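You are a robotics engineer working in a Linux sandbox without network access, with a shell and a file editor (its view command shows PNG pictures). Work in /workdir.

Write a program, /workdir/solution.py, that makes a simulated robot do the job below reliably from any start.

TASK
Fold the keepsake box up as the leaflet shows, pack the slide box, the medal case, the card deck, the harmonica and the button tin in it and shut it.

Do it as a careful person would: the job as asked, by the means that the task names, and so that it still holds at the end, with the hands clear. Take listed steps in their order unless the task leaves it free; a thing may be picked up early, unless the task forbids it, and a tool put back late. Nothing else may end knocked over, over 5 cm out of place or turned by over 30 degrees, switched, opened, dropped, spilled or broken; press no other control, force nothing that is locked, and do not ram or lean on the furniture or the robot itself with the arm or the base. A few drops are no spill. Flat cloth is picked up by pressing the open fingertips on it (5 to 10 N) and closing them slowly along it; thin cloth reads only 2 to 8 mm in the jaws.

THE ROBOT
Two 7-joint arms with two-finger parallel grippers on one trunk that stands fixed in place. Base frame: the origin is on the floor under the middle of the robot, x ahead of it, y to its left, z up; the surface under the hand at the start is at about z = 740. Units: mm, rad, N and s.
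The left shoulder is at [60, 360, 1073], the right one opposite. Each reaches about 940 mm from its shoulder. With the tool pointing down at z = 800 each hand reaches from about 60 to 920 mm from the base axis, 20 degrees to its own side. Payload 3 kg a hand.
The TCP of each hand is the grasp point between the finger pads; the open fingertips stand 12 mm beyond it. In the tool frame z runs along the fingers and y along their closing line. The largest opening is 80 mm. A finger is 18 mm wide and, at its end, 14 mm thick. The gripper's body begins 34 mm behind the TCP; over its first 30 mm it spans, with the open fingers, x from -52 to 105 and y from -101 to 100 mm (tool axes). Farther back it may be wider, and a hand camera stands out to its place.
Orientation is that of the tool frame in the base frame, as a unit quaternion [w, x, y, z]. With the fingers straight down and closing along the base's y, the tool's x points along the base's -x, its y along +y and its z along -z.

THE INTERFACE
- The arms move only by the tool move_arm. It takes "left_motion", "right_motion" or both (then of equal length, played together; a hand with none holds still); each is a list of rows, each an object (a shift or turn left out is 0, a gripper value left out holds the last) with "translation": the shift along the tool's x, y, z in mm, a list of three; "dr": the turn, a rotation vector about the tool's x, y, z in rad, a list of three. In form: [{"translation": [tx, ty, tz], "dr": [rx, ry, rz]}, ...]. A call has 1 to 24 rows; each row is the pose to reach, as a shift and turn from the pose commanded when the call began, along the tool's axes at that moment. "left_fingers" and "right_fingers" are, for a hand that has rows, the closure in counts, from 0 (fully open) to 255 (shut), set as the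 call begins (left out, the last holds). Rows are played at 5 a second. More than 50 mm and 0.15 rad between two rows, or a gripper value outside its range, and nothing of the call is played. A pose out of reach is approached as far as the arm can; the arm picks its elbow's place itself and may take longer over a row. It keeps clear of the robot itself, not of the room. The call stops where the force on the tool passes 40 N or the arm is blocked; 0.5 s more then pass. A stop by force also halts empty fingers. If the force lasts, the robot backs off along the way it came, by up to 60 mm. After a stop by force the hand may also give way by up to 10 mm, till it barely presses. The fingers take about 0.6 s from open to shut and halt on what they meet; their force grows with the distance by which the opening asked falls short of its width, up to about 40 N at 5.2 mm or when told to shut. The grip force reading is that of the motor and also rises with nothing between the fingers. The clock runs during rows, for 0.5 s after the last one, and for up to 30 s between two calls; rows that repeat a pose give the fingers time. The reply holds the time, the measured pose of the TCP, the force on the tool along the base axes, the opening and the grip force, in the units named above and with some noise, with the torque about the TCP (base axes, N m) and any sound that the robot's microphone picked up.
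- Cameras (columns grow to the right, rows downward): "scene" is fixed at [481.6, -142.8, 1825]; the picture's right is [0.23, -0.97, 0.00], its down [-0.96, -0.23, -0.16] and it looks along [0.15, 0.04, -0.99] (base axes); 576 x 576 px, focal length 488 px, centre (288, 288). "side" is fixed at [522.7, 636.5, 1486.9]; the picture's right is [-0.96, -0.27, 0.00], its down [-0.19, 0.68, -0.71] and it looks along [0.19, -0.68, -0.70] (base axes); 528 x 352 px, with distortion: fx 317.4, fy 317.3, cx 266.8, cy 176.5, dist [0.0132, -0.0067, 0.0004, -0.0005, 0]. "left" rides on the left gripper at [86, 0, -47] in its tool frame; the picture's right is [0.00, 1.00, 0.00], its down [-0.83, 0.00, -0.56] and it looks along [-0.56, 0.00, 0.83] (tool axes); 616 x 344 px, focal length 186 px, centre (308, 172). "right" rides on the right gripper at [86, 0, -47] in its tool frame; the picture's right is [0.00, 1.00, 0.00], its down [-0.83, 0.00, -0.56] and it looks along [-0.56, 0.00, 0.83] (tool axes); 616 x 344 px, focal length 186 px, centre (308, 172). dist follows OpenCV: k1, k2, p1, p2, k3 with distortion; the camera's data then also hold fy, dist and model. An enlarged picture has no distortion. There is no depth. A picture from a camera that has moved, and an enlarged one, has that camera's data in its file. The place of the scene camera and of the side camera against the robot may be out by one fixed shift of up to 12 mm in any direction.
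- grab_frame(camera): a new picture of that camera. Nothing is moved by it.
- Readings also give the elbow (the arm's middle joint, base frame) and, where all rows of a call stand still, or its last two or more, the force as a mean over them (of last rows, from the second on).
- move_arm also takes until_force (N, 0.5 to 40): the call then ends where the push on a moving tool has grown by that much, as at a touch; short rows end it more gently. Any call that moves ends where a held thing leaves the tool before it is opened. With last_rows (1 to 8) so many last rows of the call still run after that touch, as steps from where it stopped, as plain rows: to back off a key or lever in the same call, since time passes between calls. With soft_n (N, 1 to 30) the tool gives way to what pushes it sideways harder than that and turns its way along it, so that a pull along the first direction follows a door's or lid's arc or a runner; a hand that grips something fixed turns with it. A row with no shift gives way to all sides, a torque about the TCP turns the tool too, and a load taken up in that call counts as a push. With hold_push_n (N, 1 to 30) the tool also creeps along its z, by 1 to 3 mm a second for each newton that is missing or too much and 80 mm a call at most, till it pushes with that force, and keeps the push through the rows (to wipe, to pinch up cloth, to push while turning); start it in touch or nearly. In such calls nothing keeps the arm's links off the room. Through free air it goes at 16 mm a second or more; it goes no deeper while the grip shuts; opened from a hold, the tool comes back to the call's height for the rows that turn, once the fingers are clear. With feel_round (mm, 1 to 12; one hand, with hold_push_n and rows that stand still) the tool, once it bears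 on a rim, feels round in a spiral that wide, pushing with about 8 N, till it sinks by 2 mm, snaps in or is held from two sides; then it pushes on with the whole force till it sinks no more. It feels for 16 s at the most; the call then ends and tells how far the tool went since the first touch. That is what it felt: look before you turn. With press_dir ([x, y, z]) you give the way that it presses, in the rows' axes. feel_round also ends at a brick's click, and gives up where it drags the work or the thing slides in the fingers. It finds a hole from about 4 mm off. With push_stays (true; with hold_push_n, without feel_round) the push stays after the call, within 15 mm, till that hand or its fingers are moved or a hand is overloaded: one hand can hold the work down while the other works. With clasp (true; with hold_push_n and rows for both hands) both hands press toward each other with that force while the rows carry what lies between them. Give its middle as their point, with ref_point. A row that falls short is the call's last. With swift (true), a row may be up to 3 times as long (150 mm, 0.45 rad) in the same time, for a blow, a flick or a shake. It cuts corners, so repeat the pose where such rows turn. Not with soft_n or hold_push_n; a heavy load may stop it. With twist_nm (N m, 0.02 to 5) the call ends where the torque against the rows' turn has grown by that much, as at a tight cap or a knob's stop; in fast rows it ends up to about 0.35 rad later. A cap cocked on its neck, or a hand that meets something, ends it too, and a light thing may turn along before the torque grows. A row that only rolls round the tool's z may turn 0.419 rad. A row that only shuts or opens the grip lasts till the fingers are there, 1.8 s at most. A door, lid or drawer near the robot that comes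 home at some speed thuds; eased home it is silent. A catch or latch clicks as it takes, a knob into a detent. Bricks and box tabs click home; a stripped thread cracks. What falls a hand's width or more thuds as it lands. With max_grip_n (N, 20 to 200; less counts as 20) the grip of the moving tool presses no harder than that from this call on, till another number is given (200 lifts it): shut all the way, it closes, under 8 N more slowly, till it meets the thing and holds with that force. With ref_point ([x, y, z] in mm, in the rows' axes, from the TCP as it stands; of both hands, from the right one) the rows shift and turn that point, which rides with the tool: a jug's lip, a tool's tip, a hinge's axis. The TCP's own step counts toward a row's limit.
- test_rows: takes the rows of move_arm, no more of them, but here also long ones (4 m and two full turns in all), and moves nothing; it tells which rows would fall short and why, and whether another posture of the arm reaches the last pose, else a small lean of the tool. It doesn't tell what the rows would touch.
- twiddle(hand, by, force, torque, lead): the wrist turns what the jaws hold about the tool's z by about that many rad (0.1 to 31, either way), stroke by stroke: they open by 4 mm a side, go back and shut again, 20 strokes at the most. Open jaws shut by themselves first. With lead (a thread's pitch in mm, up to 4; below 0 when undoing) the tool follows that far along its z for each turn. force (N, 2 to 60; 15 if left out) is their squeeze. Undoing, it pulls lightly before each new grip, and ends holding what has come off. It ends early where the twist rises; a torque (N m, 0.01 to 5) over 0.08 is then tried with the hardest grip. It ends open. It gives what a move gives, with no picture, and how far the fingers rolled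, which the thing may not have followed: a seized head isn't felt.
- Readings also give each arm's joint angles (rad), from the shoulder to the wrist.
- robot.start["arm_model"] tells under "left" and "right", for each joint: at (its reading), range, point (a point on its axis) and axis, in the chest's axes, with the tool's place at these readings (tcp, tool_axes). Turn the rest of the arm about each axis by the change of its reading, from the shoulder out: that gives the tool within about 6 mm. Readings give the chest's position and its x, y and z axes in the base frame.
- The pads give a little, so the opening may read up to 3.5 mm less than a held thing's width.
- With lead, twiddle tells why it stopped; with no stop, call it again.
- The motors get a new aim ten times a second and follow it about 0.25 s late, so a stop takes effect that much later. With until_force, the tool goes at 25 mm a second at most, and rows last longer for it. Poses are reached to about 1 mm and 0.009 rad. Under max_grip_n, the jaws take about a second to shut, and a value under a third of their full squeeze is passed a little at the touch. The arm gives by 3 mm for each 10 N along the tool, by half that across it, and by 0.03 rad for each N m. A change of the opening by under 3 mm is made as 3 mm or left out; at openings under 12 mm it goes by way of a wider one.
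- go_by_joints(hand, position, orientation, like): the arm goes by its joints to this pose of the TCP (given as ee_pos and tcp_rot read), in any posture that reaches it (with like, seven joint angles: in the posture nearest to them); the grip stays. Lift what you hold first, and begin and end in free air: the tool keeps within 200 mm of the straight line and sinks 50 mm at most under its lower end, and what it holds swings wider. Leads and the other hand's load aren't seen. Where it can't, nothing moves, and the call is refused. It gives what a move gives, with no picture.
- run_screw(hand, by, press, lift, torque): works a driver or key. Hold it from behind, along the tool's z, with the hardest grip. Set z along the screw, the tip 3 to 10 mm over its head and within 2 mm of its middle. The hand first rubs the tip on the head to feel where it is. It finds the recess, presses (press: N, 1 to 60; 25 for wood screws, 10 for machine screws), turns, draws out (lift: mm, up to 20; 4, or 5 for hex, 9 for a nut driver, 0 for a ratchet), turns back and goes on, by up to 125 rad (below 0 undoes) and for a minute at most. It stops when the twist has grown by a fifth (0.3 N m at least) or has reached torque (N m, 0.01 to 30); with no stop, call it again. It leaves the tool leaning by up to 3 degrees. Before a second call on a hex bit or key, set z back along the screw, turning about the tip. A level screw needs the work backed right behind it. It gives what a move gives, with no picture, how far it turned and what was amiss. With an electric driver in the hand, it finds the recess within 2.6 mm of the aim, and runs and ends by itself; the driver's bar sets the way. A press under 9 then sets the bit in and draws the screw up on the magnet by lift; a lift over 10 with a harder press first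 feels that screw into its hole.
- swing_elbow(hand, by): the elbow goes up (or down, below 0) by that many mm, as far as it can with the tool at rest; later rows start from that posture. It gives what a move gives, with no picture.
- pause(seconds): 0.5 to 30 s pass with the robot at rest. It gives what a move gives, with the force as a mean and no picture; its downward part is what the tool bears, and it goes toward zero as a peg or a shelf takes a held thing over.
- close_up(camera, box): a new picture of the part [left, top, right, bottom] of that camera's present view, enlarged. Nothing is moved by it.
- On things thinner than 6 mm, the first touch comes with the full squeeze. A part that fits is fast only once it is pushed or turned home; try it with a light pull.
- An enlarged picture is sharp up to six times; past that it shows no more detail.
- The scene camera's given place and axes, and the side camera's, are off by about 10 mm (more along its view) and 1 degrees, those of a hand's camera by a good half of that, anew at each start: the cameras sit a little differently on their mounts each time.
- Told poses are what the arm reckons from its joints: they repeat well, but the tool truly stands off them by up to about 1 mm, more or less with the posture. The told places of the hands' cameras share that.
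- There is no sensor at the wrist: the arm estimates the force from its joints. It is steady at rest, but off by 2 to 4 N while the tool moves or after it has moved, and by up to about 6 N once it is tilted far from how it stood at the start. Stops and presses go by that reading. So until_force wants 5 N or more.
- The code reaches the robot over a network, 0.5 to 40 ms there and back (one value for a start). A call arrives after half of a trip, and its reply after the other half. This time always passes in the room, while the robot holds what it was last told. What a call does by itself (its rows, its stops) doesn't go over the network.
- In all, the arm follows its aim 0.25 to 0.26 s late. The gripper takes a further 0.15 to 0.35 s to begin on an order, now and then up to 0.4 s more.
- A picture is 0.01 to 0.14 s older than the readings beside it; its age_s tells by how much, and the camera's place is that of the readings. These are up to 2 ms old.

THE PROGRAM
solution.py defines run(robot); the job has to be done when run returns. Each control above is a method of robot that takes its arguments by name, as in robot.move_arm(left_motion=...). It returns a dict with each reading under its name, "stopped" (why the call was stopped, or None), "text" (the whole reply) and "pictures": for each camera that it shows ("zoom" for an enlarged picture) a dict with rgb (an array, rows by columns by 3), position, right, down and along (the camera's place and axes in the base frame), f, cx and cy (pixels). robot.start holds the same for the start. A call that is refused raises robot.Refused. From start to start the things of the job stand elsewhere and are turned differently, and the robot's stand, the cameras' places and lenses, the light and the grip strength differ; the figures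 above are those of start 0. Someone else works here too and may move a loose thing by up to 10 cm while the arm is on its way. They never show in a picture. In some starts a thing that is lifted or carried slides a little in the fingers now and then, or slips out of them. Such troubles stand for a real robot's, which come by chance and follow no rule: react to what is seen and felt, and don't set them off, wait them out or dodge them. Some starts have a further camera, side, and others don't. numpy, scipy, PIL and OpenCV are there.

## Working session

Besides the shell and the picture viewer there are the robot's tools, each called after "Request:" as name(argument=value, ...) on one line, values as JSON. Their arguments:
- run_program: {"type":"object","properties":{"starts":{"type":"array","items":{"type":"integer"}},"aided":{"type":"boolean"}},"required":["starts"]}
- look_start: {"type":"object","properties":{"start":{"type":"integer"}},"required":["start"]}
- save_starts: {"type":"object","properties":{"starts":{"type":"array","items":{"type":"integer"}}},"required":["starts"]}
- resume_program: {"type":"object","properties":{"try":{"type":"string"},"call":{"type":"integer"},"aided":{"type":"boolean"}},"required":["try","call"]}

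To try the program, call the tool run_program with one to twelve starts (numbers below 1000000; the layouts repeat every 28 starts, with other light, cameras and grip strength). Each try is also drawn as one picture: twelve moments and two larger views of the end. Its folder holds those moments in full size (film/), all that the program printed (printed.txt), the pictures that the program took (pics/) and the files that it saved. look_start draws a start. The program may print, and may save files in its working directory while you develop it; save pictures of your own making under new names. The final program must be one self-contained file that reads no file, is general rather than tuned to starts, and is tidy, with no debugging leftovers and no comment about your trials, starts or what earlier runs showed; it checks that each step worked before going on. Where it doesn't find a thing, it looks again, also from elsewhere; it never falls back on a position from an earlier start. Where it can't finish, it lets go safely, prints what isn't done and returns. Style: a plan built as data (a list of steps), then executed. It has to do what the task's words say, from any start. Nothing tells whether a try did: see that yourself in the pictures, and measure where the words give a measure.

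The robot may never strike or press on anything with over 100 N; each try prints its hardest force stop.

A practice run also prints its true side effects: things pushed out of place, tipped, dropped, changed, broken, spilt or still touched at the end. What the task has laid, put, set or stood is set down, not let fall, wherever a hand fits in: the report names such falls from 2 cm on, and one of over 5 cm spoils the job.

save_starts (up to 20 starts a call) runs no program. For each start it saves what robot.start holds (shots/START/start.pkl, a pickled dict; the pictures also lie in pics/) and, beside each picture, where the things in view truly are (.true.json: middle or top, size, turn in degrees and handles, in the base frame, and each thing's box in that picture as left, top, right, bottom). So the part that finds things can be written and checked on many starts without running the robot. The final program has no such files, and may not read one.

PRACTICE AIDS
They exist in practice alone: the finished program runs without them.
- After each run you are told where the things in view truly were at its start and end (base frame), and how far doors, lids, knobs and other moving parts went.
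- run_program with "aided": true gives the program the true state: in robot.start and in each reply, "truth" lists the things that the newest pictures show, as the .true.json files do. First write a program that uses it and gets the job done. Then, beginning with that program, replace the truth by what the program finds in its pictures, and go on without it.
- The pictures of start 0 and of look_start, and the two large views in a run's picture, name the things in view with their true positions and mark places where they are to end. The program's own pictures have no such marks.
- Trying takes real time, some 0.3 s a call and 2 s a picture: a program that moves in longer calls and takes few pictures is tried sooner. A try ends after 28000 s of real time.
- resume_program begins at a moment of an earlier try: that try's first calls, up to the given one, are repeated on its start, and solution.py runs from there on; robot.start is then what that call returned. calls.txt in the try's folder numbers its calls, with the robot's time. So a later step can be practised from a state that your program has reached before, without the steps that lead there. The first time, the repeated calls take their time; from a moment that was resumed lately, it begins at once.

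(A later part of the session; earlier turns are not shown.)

```bash
cd /workdir; cat src/c_vision.py src/d_things.py
```

```text
# ---------------------------------------------------------------------------------- the eyes

NEAR = 20.0                          # what lies nearer to a camera's plane than this is not drawn
CARD_WARMTH, CARD_GREEN = 0.54, 0.07    # the colour of card


class Camera:
    """A hand's camera: how it sits off its told place, and its colour cast."""

    def __init__(self):
        self.mount = np.zeros(6)
        self.cast = np.zeros(2)


class View:
    """A picture of a hand's camera, with its colours as warmth (red over blue) and green."""

    def __init__(self, picture, camera, flip, tool, gap, load=()):
        self.camera = camera
        self.origin = flip @ picture['position']
        self.axes = np.array([picture['right'], picture['down'], picture['along']]) @ flip
        self.f = picture['f']
        self.centre = np.array([picture['cx'], picture['cy']]) - 0.5
        smooth = cv2.GaussianBlur(np.asarray(picture['rgb'], np.float32), (0, 0), 0.7)
        red, green, blue = np.moveaxis(np.log(smooth + 4), 2, 0)
        self.hues = red - blue, green - (red + blue) / 2
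        self.shape = red.shape
        self.free = ~self.hidden(tool, gap, load)
        self.classify()

    def classify(self):
        self.warmth, self.green = (hue - np.float32(cast) for hue, cast in zip(self.hues, self.camera.cast))
        self.card = (self.warmth > 0.3) & (self.green > -0.02) & (self.green < 0.22) & self.free
        self.table = (self.warmth < -0.04) & (self.green > -0.015) & (self.green < 0.14) & self.free
        evidence = np.where(self.card, 1, np.where(self.table, -1, -0.4 * self.free)).astype(np.float32)
        self.evidence = cv2.resize(evidence, None, fx=0.5, fy=0.5, interpolation=cv2.INTER_AREA)

    def balance(self, state):
        """Take the camera's colour cast from the card of the blank."""
        on_blank = (self.draw(faces(state)) > 0) & self.card
        if on_blank.sum() > 500:
            self.camera.cast = np.array([np.median(hue[on_blank]) for hue in self.hues]) - [CARD_WARMTH, CARD_GREEN]
            self.classify()

    def hidden(self, tool, gap, load):
        """The part of the picture that the hand's own fingers, and its load, may hide."""
        parts = [[(x, side * (gap / 2 + y), z) for x in (-14, 14) for y, z in ((-4, 16), (18, 16), (-4, -40), (34, -40))]
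                 for side in (-1, 1)]
        mask = np.zeros(self.shape, np.uint8)
        for corners in parts + [load]:
            self.fill(mask, self.project(tool[0] + np.reshape(corners, (-1, 3)) @ tool[1].T)[0])
        return mask > 0

    def lens(self, mount=None):
        mount = self.camera.mount if mount is None else mount
        axes = Rotation.from_rotvec(mount[3:], degrees=True).as_matrix() @ self.axes
        return self.origin + mount[:3] @ self.axes, axes

    def project(self, points, mount=None):
        """The pixels of points, and whether each lies before the camera."""
        origin, axes = self.lens(mount)
        local = (points - origin) @ axes.T
        return self.centre + self.f * local[..., :2] / np.maximum(local[..., 2:], NEAR), local[..., 2] > NEAR

    def ground(self, pixels, height=0.0):
        """The points at that height over the table which show at pixels."""
        origin, axes = self.lens()
        rays = np.insert((pixels - self.centre) / self.f, 2, 1.0, axis=-1) @ axes
        return origin + rays * (TABLE + height - origin[2]) / np.minimum(rays[..., 2:], -0.05)

    @staticmethod
    def fill(mask, pixels):
        if len(pixels) > 2:
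            cv2.fillConvexPoly(mask, cv2.convexHull(np.int32(np.clip(pixels, -1900, 1900) * 16)), 1, shift=4)

    @staticmethod
    def sample(image, pixels):
        pixels = np.float32(pixels).reshape(len(pixels), -1, 2)
        return cv2.remap(np.float32(image), pixels[..., 0], pixels[..., 1], cv2.INTER_LINEAR)

    def draw(self, points, scale=1.0):
        """The blank's silhouette, from the rim points of its two faces."""
        pixels, seen = self.project(points)
        pixels = (pixels + 0.5) * scale - 0.5
        mask = np.zeros(np.int32(np.multiply(self.shape, scale)), np.uint8)
        for part in RIM_PARTS:
            self.fill(mask, pixels[:, part][seen[:, part]])
        return mask

    def overlap(self, points):
        """How well the silhouette covers what looks like card, and nothing else."""
        return float((self.evidence * self.draw(points, 0.5)).sum())

    def outline(self, state, search):
        """Rim points on the silhouette, each with the edge that the picture shows near it."""
        points = faces(state)
        mask = self.draw(points)
        pixels, seen = self.project(points)
        middle = pixels.mean(axis=0)
        frames = unfold(state)
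        way = self.project(place(frames, RIM_POINT + RIM_WAY, RIM_PANEL))[0] - self.project(points.mean(axis=0))[0]
        normal = way[:, ::-1] * [1, -1] / (np.linalg.norm(way, axis=1, keepdims=True) + 1e-9)
        spread = abs(((pixels[1] - middle) * normal).sum(axis=1, keepdims=True))
        covered = [self.sample(mask, middle + s * (spread + 2.5) * normal)[:, 0] > 0.05 for s in (1, -1)]
        normal[covered[0]] *= -1
        upper = ((pixels[1] - pixels[0]) * normal).sum(axis=1) > 0
        edge = np.where(upper[:, None], pixels[1], pixels[0])
        inside = ((edge > search + 3) & (edge < np.array(self.shape[::-1]) - search - 4)).all(axis=1)
        keep = np.flatnonzero(seen.all(axis=0) & inside & (covered[0] != covered[1]) & ~RIM_CORNER)
        offsets = np.arange(-search - 2, search + 2.1, 0.5)
        line = edge[keep, None] + offsets[:, None] * normal[keep, None]
        if len(keep):
            free = self.sample(self.free, line).min(axis=1) > 0.5
            keep, line = keep[free], line[free]
        if not len(keep):
            return None
        warmth, card = self.sample(self.warmth, line), self.sample(self.card, line)
        level = warmth - (CARD_WARMTH + np.clip(warmth[:, 4:].min(axis=1, keepdims=True), -0.35, 0.15)) / 2
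        crossing = (level[:, 3:-4] > 0) & (level[:, 4:-3] <= 0) & (card[:, :-7] > 0.5) & (card[:, 7:] < 0.5)
        best = np.where(crossing, abs(offsets[3:-4] + 0.25), 99).argmin(axis=1) + 3
        row = np.arange(len(keep))
        a, b = level[row, best], level[row, best + 1]
        offset = offsets[best] + 0.5 * a / np.maximum(a - b, 1e-6)
        found = crossing.any(axis=1)
        local = RIM_POINT[keep] + np.where(upper[keep], HALF_CARD, -HALF_CARD)[:, None] * UP
        return Edges(self, local, RIM_PANEL[keep], normal[keep],
                     (edge[keep] * normal[keep]).sum(axis=1) + np.where(found, offset, 0), found)


class Edges(namedtuple('Edges', 'view points panels normals levels found')):
    def misfit(self, frames, mount=None):
        """By how many pixels the edges seen lie outside the model's."""
        pixels, _ = self.view.project(place(frames, self.points, self.panels), mount)
        return self.levels - (pixels * self.normals).sum(axis=1)


def ascend(score, start, steps, halvings):
    """A nearby maximum of score, by trying each of the steps both ways, then smaller ones."""
    best, top = np.array(start, float), score(start)
    for scale in 0.5 ** np.arange(halvings + 1):
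        for _ in range(12):
            before = top
            for step in steps:
                for sign in (scale, -scale):
                    value = score(best + sign * step)
                    if value > top:
                        best, top = best + sign * step, value
                        break
            if top == before:
                break
    return best, top


def coarse_pose(views, state, step, halvings):
    """Shift and turn the blank till its silhouette covers the card."""
    local = (faces(state) - [state[0], state[1], 0]) @ rz(state[2])

    def score(pose):
        points = local @ rz(pose[2]).T + [pose[0], pose[1], 0]
        return sum(view.overlap(points) for view in views)

    along = unit(state[2])
    steps = [np.array([step, 0, 0]), np.array([0, step, 0]), np.array([0, 0, step / 4]),
             np.array([*(along * step), step / 4])]
    pose, top = ascend(score, state[:3], steps, halvings)
    return np.concatenate([pose, state[3:]]), top


def coarse_angle(views, state, hinge, low, high):
    """The hinge's angle at which the silhouette covers the card best."""
    def bent(angle):
        trial = state.copy()
        trial[INDEX[hinge]] = angle
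        return trial

    def score(angle):
        points = faces(bent(angle))
        return sum(view.overlap(points) for view in views) - 0.05 * abs(angle - state[INDEX[hinge]])

    return bent(max(np.arange(low, high + 1, 4.0), key=score))


def fine_fit(views, state, doubt, camera=None):
    """Fit the state, which is known to within doubt, to the edges; given a camera, its mount too.

    Returns the state and the share of the silhouette that fits.
    """
    size = len(state)
    values = np.concatenate([state, camera.mount if camera else np.zeros(6)])
    prior = np.concatenate([state, np.zeros(6)])
    doubt = np.concatenate([doubt, [6, 6, 6, 1, 1, 1] if camera else np.zeros(6)])
    free = np.flatnonzero(doubt)
    share = 0.0

    def misfit(edges, values):
        frames = unfold(values[:size])
        return np.concatenate([e.misfit(frames, values[size:] if camera else None) for e in edges])

    for search in (7, 5, 3, 3):
        edges = [e for e in (view.outline(values[:size], search) for view in views) if e]
        if not edges:
            return values[:size], 0.0
        found = np.concatenate([e.found for e in edges])
        error = misfit(edges, values)
        slopes = np.stack([error - misfit(edges, values + 0.1 * np.eye(len(values))[i]) for i in free], axis=1) / 0.1
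        change = np.zeros(len(free))
        for scale in (search / 2, search / 4, search / 4):
            weights = found / (1 + ((error - slopes @ change) / scale) ** 2) ** 2
            change = np.linalg.solve((slopes.T * weights) @ slopes + np.diag(doubt[free] ** -2.0),
                                     (slopes.T * weights) @ error + (prior - values)[free] / doubt[free] ** 2)
        values[free] += change
        if camera:
            camera.mount = values[size:].copy()
        share = float((found & (abs(error - slopes @ change) < 1.2)).sum() / max(len(found), 30))
    return values[:size], share


def pose_doubt(shift=30.0, spin=10.0):
    return np.concatenate([[shift, shift, spin], np.zeros(len(HINGES))])


def search_blank(views, state):
    """Look for the blank all over the views, however it is turned."""
    pixels = [np.argwhere(view.card[::4, ::4])[:, ::-1] * 4.0 for view in views]
    points = np.concatenate([view.ground(p) for view, p in zip(views, pixels)])
    points = points[(abs(points[:, 0] - 650) < 300) & (abs(points[:, 1]) < 600)]
    if len(points) < 50:
        return state, 0.0
    trials = []
    for yaw in range(0, 360, 30):
        trial = state.copy()
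        trial[:3] = *(np.median(points, axis=0) - rz(yaw) @ [0, 90, 0])[:2], yaw
        trials.append(coarse_pose(views, trial, 40.0, 1))
    best = sorted(trials, key=lambda trial: -trial[1])[:4]
    state = max((coarse_pose(views, trial[0], 10.0, 1) for trial in best), key=lambda trial: trial[1])[0]
    state[2] = wrap(state[2])
    return fine_fit(views, state, pose_doubt())


# ----------------------------------------------------------------------------- the keepsakes

Thing = namedtuple('Thing', 'length width height spot')     # spot: x, y and yaw in the box
THINGS = {
    'medal case': Thing(70, 44, 20, (43, 42, 90)),
    'harmonica': Thing(100, 27, 19, (-35, 69, 0)),
    'slide box': Thing(75, 54, 21, (38, -39, 90)),
    'card deck': Thing(88, 56, 18, (-39, -35, 0)),
    'button tin': Thing(50, 50, 20, (-41, 24, 90)),
}
COLOURS = {
    'medal case': lambda warmth, green: (warmth < -0.1) & (green + 0.12 * warmth < -0.06),
    'slide box': lambda warmth, green: (warmth > 0.55) & (green > 0.23),
    'card deck': lambda warmth, green: (warmth > 0.45) & (green < -0.17),
    'button tin': lambda warmth, green: (warmth < 0.45) & (green > 0.19),
}


def is_round(name):
    return THINGS[name].length == THINGS[name].width


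def radius(name):
    thing = THINGS[name]
    return thing.width / 2 if is_round(name) else float(np.hypot(thing.length, thing.width)) / 2


def body(name, pose, floor=0.0, margin=0.0):
    """The corners of a keepsake that lies at pose (x, y, yaw), floor above the table."""
    thing = THINGS[name]
    half = np.array([thing.length, thing.width]) / 2 + margin
    if is_round(name):
        ring = [unit(angle) * half for angle in range(0, 360, 20)]
    else:
        ring = [half * signs for signs in ((1, 1), (-1, 1), (-1, -1), (1, -1))]
    corners = np.array([(x, y, z) for z in (0, thing.height) for x, y in ring])
    return corners @ rz(pose[2]).T + [pose[0], pose[1], TABLE + floor]


def footprint(name, pose):
    """Points all over the part of the table that a keepsake covers."""
    thing = THINGS[name]
    grid = np.array([(x, y) for x in np.linspace(-0.5, 0.5, 7) for y in np.linspace(-0.5, 0.5, 5)])
    if is_round(name):
        grid /= np.maximum(1, 2 * np.linalg.norm(grid, axis=1, keepdims=True))
    return grid * [thing.length, thing.width] @ rz(pose[2])[:2, :2].T + pose[:2]


def colour_of(view, name, plain):
    """The pixels that have the keepsake's colour. The harmonica's are those that no other thing has."""
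    if name in COLOURS:
        return COLOURS[name](view.warmth, view.green) & view.free
    for other in COLOURS:
        patches = cv2.morphologyEx(np.uint8(colour_of(view, other, plain)), cv2.MORPH_OPEN, np.ones((4, 4)))
        plain = plain | (cv2.dilate(cv2.morphologyEx(patches, cv2.MORPH_CLOSE, np.ones((11, 11))), np.ones((5, 5))) > 0)
    return ~plain & view.free


def fit_thing(view, name, colour, plain, start, floor):
    """The pose near start at which the keepsake's silhouette covers its colour, and how well."""
    around = view.project(body('button tin', (*start, 0), floor, radius(name) + 10))[0]
    low, high = np.int32(np.clip([around.min(axis=0), around.max(axis=0)], 0, None))
    window = np.s_[low[1]:high[1], low[0]:high[0]]
    colour, plain, free = colour[window], plain[window], view.free[window]
    if not colour.size:
        return None, 0.0
    evidence = np.where(colour, 1, np.where(plain, -1, 0.3 * free)).astype(np.float32)

    def mask(pose, margin=0.0):
        drawn = np.zeros(evidence.shape, np.uint8)
        view.fill(drawn, view.project(body(name, pose, floor, margin))[0] - low)
        return drawn

    def score(pose):
        return float((evidence * mask(pose)).sum())

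    steps, yaws = (np.diag([6.0, 6.0, 0])[:2], [0]) if is_round(name) else (np.diag([6.0, 6.0, 12.0]), [0, 45, 90, 135])
    trials = [ascend(score, np.array([*start, yaw]), steps, 1) for yaw in yaws]
    pose, top = ascend(score, max(trials, key=lambda trial: trial[1])[0], steps / 2, 3)
    ring = (mask(pose, 20) > 0) & (mask(pose, 7) == 0) & free
    area = cv2.contourArea(cv2.convexHull(np.float32(view.project(body(name, pose, floor))[0])))
    if area < 60 or not ring.any():
        return None, 0.0
    return pose, top / area - float(colour[ring].mean()) - float((~plain[ring]).mean())


def find_thing(view, name, state, allowed, floor=0.0):
    """The keepsake's pose in the view, among the places that allowed accepts, and how well it fits."""
    thing = THINGS[name]
    plain = view.table | (view.card & (cv2.dilate(view.draw(faces(state)), np.ones((9, 9))) > 0))
    colour = colour_of(view, name, plain)
    blobs = cv2.morphologyEx(np.uint8(colour), cv2.MORPH_OPEN, np.ones((2, 2) if name in COLOURS else (4, 4)))
    blobs = cv2.morphologyEx(blobs, cv2.MORPH_CLOSE, np.ones((7, 7) if name in COLOURS else (3, 3)))
    colour = colour | (blobs > 0)
    starts = []
    for contour in cv2.findContours(blobs, cv2.RETR_LIST, cv2.CHAIN_APPROX_NONE)[0]:
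        ground = view.ground(cv2.convexHull(contour)[:, 0].astype(float), floor + thing.height / 2)[:, :2]
        size = cv2.contourArea(np.float32(ground)) / (thing.length * thing.width)
        middle = (ground.min(axis=0) + ground.max(axis=0)) / 2
        if 0.2 < size < 5 and allowed(middle):
            starts.append((abs(np.log(size / 1.5)), middle))
    starts.sort(key=lambda start: start[0])
    fits = [fit_thing(view, name, colour, plain, middle, floor) for _, middle in starts[:5]]
    return max(fits, key=lambda fit: fit[1], default=(None, 0.0))
```

```bash
cd /workdir; cat src/e_pinch.py src/f_job.py
```

```text
# ------------------------------------------------------------ raising a panel with one hand

SET = 0.587     # a crease springs back to this share of the angle that it was held at


class Crease:
    """Where a panel's crease lies, and the poses of a hand that closes across it."""

    def __init__(self, blank, name, hand):
        panel = PANELS[name]
        hinge, self.length, self.angle = panel.hinge, panel.length, blank[name]
        if name == 'inner wall':
            hinge, self.length, self.angle = (0, -161), 51.0, self.angle + blank['wall top']
        self.origin = blank.point(*hinge)
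        self.out = blank.axes @ [*panel.out, 0]
        self.level = blank.axes @ rz(-90 * SIDE[hand] if panel.out[0] else 0) @ DOWN
        self.outer = np.sign(self.level[:, 1] @ self.out)

    def point(self, out, height):
        return self.origin + self.out * out + UP * height

    def pose(self, heel, gap, tilt):
        """The pose with the inner fingertip's far corner at heel, and the outer one raised by tilt."""
        rotation = turn(np.cross(self.out, UP), tilt) @ self.level
        return tip_pose(heel, rotation, y=-self.outer * (gap / 2 + FINGER))

    def above(self, out, height):
        return tip_pose(self.point(out, height), self.level)

    def pinch_for(self, angle, inside, most_tilt):
        """The gap and tilt at which the outer finger holds the panel at angle."""
        along, normal = unit(angle), unit(angle - 90)
        hinge = np.array([inside, -HALF_CARD]) + HALF_CARD * normal
        contact = hinge + (self.length - 6) * along
        width = np.sqrt(contact @ contact - 17.5 ** 2)
        tilt = heading(contact) - heading((width, 17.5))
        if tilt > most_tilt or angle > 90:
            tilt = most_tilt
            pad = 17.5 if angle < 90 + tilt else 0.0
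            width = (hinge @ normal - pad * unit(tilt + 90) @ normal) / (unit(tilt) @ normal)
        return float(np.clip(width - FINGER, 0, 80)), tilt + 1


class Pinch:
    """A hand astride a crease: the inner fingertip holds the blank down, the outer one lifts the panel."""

    def __init__(self, arms, hand, crease, gain):
        self.arms, self.hand, self.crease, self.gain = arms, hand, crease, gain
        self.heel = self.zero = self.tilt = self.width = self.asked = None

    @property
    def gap(self):
        return self.arms.gap(self.hand)

    @property
    def force(self):
        return self.arms.force(self.hand) - self.zero

    @property
    def squeeze(self):
        """The force between the outer pad and the panel's edge."""
        load = np.array([self.force @ self.crease.out, self.force[2]]) @ unit(self.tilt)
        return self.gain * (self.gap - self.asked) + load / 2

    def trim(self, press, pull, limit=2.5):
        return self.arms.trim(self.hand, self.zero + press * UP + pull * self.crease.out, limit)

    def put(self, tilt, width, ask=None, shift=0.0, rows=2, hold=0):
        """Tilt about the heel while the gap becomes width; ask is the gap to order."""
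        poses = [self.crease.pose(self.heel + shift * part, self.width + (width - self.width) * part,
                                  self.tilt + (tilt - self.tilt) * part) for part in np.arange(1, rows + 1) / rows]
        self.tilt, self.width, self.heel = tilt, width, self.heel + shift
        self.asked = self.asked if ask is None else ask
        self.arms.play(self.hand, poses + poses[-1:] * hold, ask)

    def land(self, inside, gap, tilt):
        self.heel, self.tilt, self.width, self.asked = self.crease.point(-inside, 8), tilt, gap, gap
        low = self.crease.pose(self.heel, gap, tilt)
        self.arms.move(self.hand, [raised(low, 45), raised(low, 12), low], gap)
        self.zero = self.arms.force(self.hand)
        self.put(tilt, gap, shift=-5.5 * UP)
        for _ in range(5):
            if self.force[2] > 3.5:
                break
            self.put(tilt, gap, shift=-1.5 * UP)

    def close(self, squeeze, shift):
        more = (squeeze - self.squeeze) / self.gain + self.gap - self.asked
        self.put(self.tilt, self.gap - 0.4, self.gap - max(3.1, more), shift, hold=1)

    def leave(self):
        self.arms.aim[self.hand] = self.arms.pose(self.hand)
        self.arms.shift(self.hand, 10 * UP)
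        self.arms.rise(self.hand, 55, gap=80)

    def climb(self, press=27, pull=2):
        """Squeeze the edge of a low panel with the outer pad and tilt the hand, so that friction lifts it."""
        length, angle = self.crease.length, self.crease.angle
        edge = length * unit(angle)[0] + HALF_CARD * unit(angle)[1]
        inside = min(88.5 - edge, 50)
        span = inside + edge - FINGER
        self.land(inside, min(80, span + 5), -1.6)
        self.put(self.tilt, span, span - 2.5, hold=2)
        for _ in range(4):
            if self.force[2] > press - 4:
                break
            self.put(self.tilt, self.gap, shift=self.trim(press, pull, 4))
        self.close(10, self.trim(press, pull))
        self.put(2, self.gap, shift=self.trim(press, pull), rows=3)
        inside = self.gap + FINGER - edge
        on_pad = np.clip(length * unit(angle)[1] - 3, -1, 16)

        def span_at(tilt):
            height = on_pad + HALF_CARD + inside * unit(tilt)[1]
            return inside * unit(tilt)[0] + np.sqrt(max(length ** 2 - height ** 2, 0))

        def lost(least):
            return self.squeeze < least and on_pad < 9

        for tilt in (5, 8, 11, 14, 17, 20, 22.5, 25, 27.5, 30):
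            slack = span_at(self.tilt) - span_at(tilt)
            wanted = np.interp(tilt, [6, 14, 24], [16, 13, 8] if on_pad < 7 else [12, 10, 6]) + 0.85 * self.gain * slack
            for _ in range(3):
                if self.squeeze > wanted - 2:
                    break
                self.close(wanted, self.trim(press, pull))
                if not lost(3.5):
                    break
            if lost(2.5) or self.gap < 36:
                break
            self.put(tilt, self.gap - slack, shift=self.trim(press, pull), rows=3)
            if lost(2.5):
                break
        if not lost(2.5):
            self.arms.pause(4)
        self.put(self.tilt, self.gap, self.gap + 6, self.trim(press - 8, 0), rows=3)

    def sweep(self, goal, press=16):
        """Hook the outer finger under a raised panel and close the hand till the panel is at goal."""
        length, angle = self.crease.length, self.crease.angle
        inside, most_tilt = length + 10, 22
        if length * unit(angle)[0] > 32 or goal < 126:
            inside, most_tilt, goal = min(50, 86 - length * unit(angle)[0]), 30, min(goal, 124)
        gap, tilt = self.crease.pinch_for(angle, inside, most_tilt)
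        self.land(inside, min(80, gap + 10), max(tilt - 4, -1))
        self.put(self.tilt, self.width, shift=self.trim(press, 0, 4))
        for bent in np.linspace(angle, goal, int((goal - angle) / 12) + 2)[1:]:
            gap, tilt = self.crease.pinch_for(bent, inside, most_tilt)
            self.put(tilt, gap, gap + (press * unit(tilt)[1] / 2 - 4) / self.gain, self.trim(press, 1), rows=3)
        self.arms.pause(4)
        for share in (0.85, 0.7, 0.55):
            gap, _ = self.crease.pinch_for(goal * share, inside, most_tilt)
            self.put(self.tilt, gap + 3, gap + 5, self.trim(press - 5, 0), rows=3)
        return goal


# ----------------------------------------------------------------------------------- the job

GOOD_FIT = 0.6      # this share of the blank's silhouette has to fit the picture
GRID = np.stack(np.meshgrid(np.arange(380.0, 1000, 5), np.arange(-760.0, 760, 5), indexing='ij'), axis=-1)


class Bench:
    """Seeing what lies on the table, and moving it about."""

    def __init__(self, robot):
        self.arms = Arms(robot)
        self.cameras = {hand: Camera() for hand in HANDS}
        self.gain = {}                  # of each gripper, in N for each mm that it falls short
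        self.blank = Blank()
        self.work = Blank()             # where the blank is to lie while it is folded
        self.bare = np.zeros(GRID.shape[:2], bool)
        self.edge = None                # the x of the table's front edge
        self.places = {}                # of the keepsakes: x, y and yaw
        self.held = None                # the hand and the keepsake in it
        self.holder = None              # the hand that presses the blank down

    def view(self, hand):
        picture = self.arms.picture(hand)
        load = ()
        if self.held and self.held[0] == hand:
            load = (body(self.held[1], (0, 0, 0), -TABLE - 9 - TIP, 8) - [0, 0, 4]) * [1, 1, -1]
        return View(picture, self.cameras[hand], self.arms.flip, self.arms.pose(hand), self.arms.gap(hand), load)

    def overviews(self, x=500.0, y=250.0, height=320.0):
        for hand in HANDS:
            self.arms.travel(hand, (np.array([x, y * SIDE[hand], TABLE + height]), DOWN), gap=0)
        return [self.view(hand) for hand in HANDS]

    # ---- the blank

    def find_blank(self):
        for spot in ((500, 250, 320), (580, 300, 290), (450, 220, 340)):
            state, share = search_blank(self.overviews(*spot), self.blank.state)
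            if share > 0.2:
                break
        else:
            raise GiveUp('the blank is not to be seen')
        for hand in HANDS:
            self.gain[hand] = float(np.clip(self.arms.read(hand, 'finger_force'), 20, 45)) / 10.4
        if abs(state[2]) > 90 and not self.places:
            self.arms.mirror()
            self.cameras = {hand: self.cameras[OTHER[hand]] for hand in HANDS}
            self.gain = {hand: self.gain[OTHER[hand]] for hand in HANDS}
            state[1:3] = -state[1], wrap(180 - state[2])
        self.blank.state = state

    def tune_camera(self, hand):
        """Work out how the hand's camera really sits, from four looks at the flat blank."""
        camera = self.cameras[hand]
        for _ in range(3):
            self.arms.park(OTHER[hand])
            views = []
            for yaw, x, height in ((0, -20, 240), (75, 0, 150), (0, -50, 120), (-75, 0, 150)):
                spot = self.blank.point(x, 200 if hand == 'left' else 0, height)
                self.arms.travel(hand, (spot, rz(yaw) @ DOWN), gap=0)
                views.append(self.view(hand))
            state, _ = coarse_pose(views, self.blank.state, 16, 3)
            for view in views:
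                view.balance(state)
            for _ in range(3):
                state, share = fine_fit(views, state, pose_doubt(), camera)
            if share > 0.8:
                self.blank.state = state
                return
            camera.mount = np.zeros(6)
            self.find_blank()
        raise GiveUp(f'the pictures of the {hand} camera do not agree')

    def measure(self, views, spans=None):
        """Fit the blank to the views; spans gives the hinges that have moved, each with its possible range."""
        spans = spans or {}
        doubt = pose_doubt() + np.where(self.blank.state != 0, 2.0, 0.0)
        doubt[[INDEX[hinge] for hinge in spans]] = 12.0
        fits = []
        for step in (0, 8, 40):
            state = self.blank.state
            if step:
                state, _ = coarse_pose(views, state, step, 2 if step < 10 else 4)
            for hinge, span in spans.items():
                state = coarse_angle(views, state, hinge, *span)
            fits.append(fine_fit(views, state, doubt))
            if fits[-1][1] > 0.85:
                break
        state, share = max(fits, key=lambda fit: fit[1])
        if share > GOOD_FIT:
            self.blank.state = state
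        return share > GOOD_FIT

    def look(self, hand, poses, spans=None, gap=None):
        """Measure the blank from the poses that poses() gives for it, and end at the last of them."""
        for attempt in range(5):
            before = self.blank.state.copy()
            views = []
            for pose in poses():
                self.arms.travel(hand, pose, gap, height=80)
                views.append(self.view(hand))
            if self.measure(views, spans):
                change = abs(self.blank.state - before)
                if max(change[:2]) < 15 and change[2] < 4:
                    return
            else:
                self.look_again(hand, spans, attempt)
        raise GiveUp('the blank is lost from sight')

    def look_again(self, hand, spans, attempt):
        """Look for the blank from higher up."""
        spot = self.blank.point(-80, 160 if hand == 'left' else 0, 220 + 30 * attempt)
        self.arms.travel(hand, (spot, DOWN))
        views = [self.view(hand)]
        if not self.measure(views, spans):
            state, share = search_blank(views, self.blank.state)
            if share > 0.3:
                self.blank.state = state

    def hover(self, x, y, height, yaw=0.0):
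        """The pose with the fingertips at this point of the blank's frame, pointing down."""
        return tip_pose(self.blank.point(x, y, height), self.blank.axes @ rz(yaw) @ DOWN)

    def settle(self, leeway=12.0):
        """Slide the blank to its work place, under the open fingertips of the left hand."""
        arms, blank = self.arms, self.blank
        for _ in range(5):
            if max(np.linalg.norm(blank.point(0, y) - self.work.point(0, y)) for y in (-100, 250)) < leeway:
                return
            self.clear_way()
            arms.park('right')
            self.look('left', lambda: [self.hover(0, 250, 110)], gap=80)
            if any(self.in_the_way(name, place) for name, place in self.places.items()):
                continue
            arms.move('left', [self.hover(0, 250, 15), self.hover(0, 250, 6)])
            arms.bear('left', arms.force('left') + 16 * UP)
            spot = arms.aim['left'][0] + self.work.point(0, 250) - blank.point(0, 250)
            try:
                arms.move('left', [(spot, rz(self.work.yaw - blank.yaw) @ arms.aim['left'][1])], step=10, swing=2)
            finally:
                arms.rise('left', 30)
                blank.state[:3] = self.work.state[:3]
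            self.look('left', lambda: [self.hover(0, 220, 140)])
            leeway = max(leeway, 12.0)
        raise GiveUp('the blank cannot be brought into reach')

    def hold_down(self, hand, x, y, force=25):
        """Keep the blank down with the shut fingers of one hand."""
        yaw = -90 if hand == 'left' else 0
        self.look(hand, lambda: [self.hover(x, y, 115, yaw)], gap=0)
        self.arms.move(hand, [self.hover(x, y, 15, yaw), self.hover(x, y, 5, yaw)])
        self.holder = hand
        self.arms.keep_pressing(hand, force)

    def release(self):
        if self.holder:
            hand, self.holder = self.holder, None
            self.arms.rise(hand, 110)

    # ---- the keepsakes

    def survey(self):
        """Find the table's edge, its bare parts and the keepsakes, and choose the work place."""
        for spot in ((540, 300, 300), (650, 420, 260), (560, 220, 220)):
            views = self.overviews(*spot)
            for view in views:
                pixels, seen = view.project(np.insert(GRID, 2, TABLE, axis=-1))
                self.bare |= seen & (view.sample(view.table, pixels) > 0.9)
            self.edge = float(GRID[np.argmax(self.bare.sum(axis=1) > 30), 0, 0])
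            for name in THINGS:
                if name not in self.places:
                    self.sight(name, views, self.on_table)
            if len(self.places) == len(THINGS):
                self.work.state[:2] = max(600.0, self.edge + 112), -20.0
                return
        raise GiveUp('not found: ' + ', '.join(name for name in THINGS if name not in self.places))

    def on_table(self, point):
        return self.edge < point[0] < 1050 and abs(point[1]) < 720

    def floor_at(self, point):
        """How high over the table a keepsake lies there."""
        x, y, _ = self.blank.local(np.array([*point[:2], TABLE]))
        return 3.0 if abs(x) < 100 and -105 < y < 360 else 0.0

    def sight(self, name, views, allowed, floor=0.0):
        """Note where the views show the keepsake; False if they do not."""
        best = 0.0
        for view in views:
            pose, fit = find_thing(view, name, self.blank.state, allowed, floor)
            if fit > 0.4 and fit - np.linalg.norm(pose[:2] - view.origin[:2]) / 2000 > best:
                best = fit - np.linalg.norm(pose[:2] - view.origin[:2]) / 2000
                self.places[name] = pose
        return best > 0

    def seek(self, name):
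        """Look for a keepsake that is not where it was."""
        last = self.places[name]
        hand = self.hand_for(last)
        spots = [(last[0] - 60, last[1], 200), (540, 300 * SIDE[hand], 300), (*self.blank.point(-70, 0)[:2], 220),
                 (640, 420 * SIDE[hand], 260), (540, -150 * SIDE[hand], 300)]
        self.arms.park(OTHER[hand])
        for x, y, height in spots:
            self.arms.travel(hand, (self.within_reach(hand, (max(x, 450), y), TABLE + height), DOWN), gap=0)
            if self.sight(name, [self.view(hand)], self.on_table):
                return
        raise GiveUp(f'the {name} is lost from sight')

    @staticmethod
    def hand_for(point):
        return min(HANDS, key=lambda hand: reach(hand, point))

    @staticmethod
    def within_reach(hand, point, z, most=750.0):
        way = np.array(point[:2]) - SHOULDER[hand][:2]
        return np.append(SHOULDER[hand][:2] + way * min(1.0, most / np.linalg.norm(way)), z)

    def room_round(self, points, name):
        """The least distance from the points to any keepsake but the named one."""
        return min(np.linalg.norm(points[:, None] - footprint(other, place), axis=2).min()
                   for other, place in self.places.items() if other != name)

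    def in_the_way(self, name, place):
        """Whether the blank, on its way to the work place, or the hands there would meet the keepsake."""
        points = footprint(name, place)
        now, goal = self.blank.state[:3], self.work.state[:3]
        gaps = [distance_to_blank(points, now + (goal - now) * part) for part in np.linspace(0, 1, 9)]
        return gaps[-1] < 30 or min(gaps) < min(12, gaps[0] - 3)

    def spare_place(self, hand, name):
        """The nearest bare place for the keepsake that is out of the way."""
        cells = int(radius(name) + 15) // 5
        roomy = cv2.erode(np.uint8(self.bare), cv2.getStructuringElement(cv2.MORPH_ELLIPSE, (2 * cells + 1,) * 2))
        spots = GRID[::3, ::3][roomy[::3, ::3] > 0]
        for spot in spots[np.argsort(np.linalg.norm(spots - self.places[name][:2], axis=1))]:
            if not 380 < reach(hand, spot) < 740 or spot[1] * SIDE[hand] > 600:
                continue
            place = np.array([*spot, 0.0])
            points = footprint(name, place)
            if (distance_to_blank(points, self.work.state) > 50 and distance_to_blank(points, self.blank.state) > 35
                    and not self.in_the_way(name, place) and self.room_round(points, name) > 35):
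                return place
        raise GiveUp(f'there is no room to put the {name} aside')

    def clear_way(self):
        """Put aside the keepsakes that lie where the blank is to be folded."""
        for name in THINGS:
            for _ in range(4):
                if not self.in_the_way(name, self.places[name]):
                    break
                hand = self.approach(name)
                place = self.spare_place(hand, name)
                if self.take(hand, name):
                    self.put_down(hand, name, place, clearance=28)

    def grasp_pose(self, hand, name, place, floor):
        yaw = wrap(place[2], 180)
        if is_round(name) and not floor:
            def room(yaw):
                fingers = place[:2] + np.outer([-42, 42], unit(yaw + 90))
                return min(self.room_round(fingers, name), 25) - abs(yaw) / 100
            yaw = max(range(-90, 91, 30), key=room)
        if abs(yaw) > 80:
            yaw = wrap(yaw + 90 * SIDE[hand], 180) - 90 * SIDE[hand]
        return tip_pose([place[0], place[1], TABLE + floor + 9], rz(yaw) @ DOWN)

    def approach(self, name):
        """Bring a hand over the keepsake, ready to take it, and return that hand."""
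        arms = self.arms
        for _ in range(8):
            place = self.places[name]
            hand, floor = self.hand_for(place), self.floor_at(place)
            arms.park(OTHER[hand])
            far = reach(hand, place) > REACH
            if far:
                pose = self.within_reach(hand, place, TABLE + 120), rz(heading(place - SHOULDER[hand])) @ DOWN
            else:
                pose = raised(self.grasp_pose(hand, name, place, floor), 90)
            arms.travel(hand, pose, gap=min(80, THINGS[name].width + 18))
            if not self.sight(name, [self.view(hand)], lambda spot: np.linalg.norm(spot - place[:2]) < 130, floor):
                self.seek(name)
            elif far and reach(hand, self.places[name]) > REACH:
                self.draw_near(hand, name)
            elif not far:
                change = self.places[name] - place
                if np.linalg.norm(change[:2]) < 15 and abs(wrap(change[2], 180)) < 10:
                    return hand
        raise GiveUp(f'the {name} cannot be reached')

    def draw_near(self, hand, name):
        """Slide a keepsake into reach with a fingertip on its top."""
        arms, place = self.arms, self.places[name]
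        distance, bearing = reach(hand, place), heading(place - SHOULDER[hand])

        def goal(swerve):
            ways = place[:2] - np.outer(np.arange(5, 260, 5), unit(bearing + swerve))
            path = ways[:np.argmax([reach(hand, way) < REACH - 25 for way in ways]) + 1]
            room = min(self.room_round(path, name), distance_to_blank(path, self.blank.state) + 30)
            return min(room, radius(name) + 30) - abs(swerve) / 10, path[-1]

        end = max((goal(swerve) for swerve in range(-45, 46, 15)), key=lambda option: option[0])[1]
        rotation = rz(bearing) @ ry(-np.clip((distance - 770) / 3.3, 8, 35)) @ DOWN
        pose = tip_pose([*place[:2], TABLE + THINGS[name].height], rotation, x=HALF_FINGER)
        arms.move(hand, [(pose[0] + 80 * UP + 30 * arms.inward(hand), rotation), raised(pose, 15), raised(pose, 3)], gap=0)
        arms.bear(hand, arms.force(hand) + 12 * UP, steps=5)
        arms.shift(hand, np.append(end - place[:2], 0), step=8)
        arms.rise(hand, 60)
        self.places[name] = np.append(end, place[2])

    def holds(self, hand, name):
        return abs(self.arms.gap(hand) - THINGS[name].width + 1) < 5

    def take(self, hand, name):
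        """Grip the keepsake that the hand hovers over; False if that failed."""
        arms, place = self.arms, self.places[name]
        pose = self.grasp_pose(hand, name, place, self.floor_at(place))
        if abs(wrap(heading(pose[1][:, 0]) - heading(arms.aim[hand][1][:, 0]))) > 90:
            pose = pose[0], rz(180) @ pose[1]
        arms.move(hand, [raised(pose, 50), raised(pose, 22)])
        if not arms.touch(hand, pose, 9):
            arms.grip(hand, 0, rows=6, max_grip_n=20)
            if self.holds(hand, name):
                self.held = hand, name
                return True
            arms.grip(hand, min(80, arms.gap(hand) + 15), max_grip_n=200)
        arms.rise(hand, 70)
        return False

    def lower(self, hand, name, pose):
        """Set the held keepsake down at pose and let go; False if it came to rest on something else."""
        arms = self.arms
        arms.touch(hand, raised(pose, -1), 7)
        if arms.pose(hand)[0][2] > pose[0][2] + 8:
            arms.shift(hand, 20 * UP)
            return False
        arms.grip(hand, arms.gap(hand) + 7.5, max_grip_n=200)
        self.held = None
        arms.move(hand, [raised(pose, 25), raised(pose, 100)], step=25)
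        return True

    def put_down(self, hand, name, place, clearance):
        """Carry the held keepsake to a place on the table."""
        pose = self.grasp_pose(hand, name, place, 0.0)
        self.arms.travel(hand, raised(pose, clearance), height=clearance + 9 + TIP)
        if not self.holds(hand, name):
            self.held = None
            self.seek(name)
        elif self.lower(hand, name, pose):
            self.places[name] = place
            if not self.sight(name, [self.view(hand)], lambda spot: np.linalg.norm(spot - place[:2]) < 100):
                self.seek(name)
        else:
            raise Stopped(f'the {name} does not come down on the table')
```

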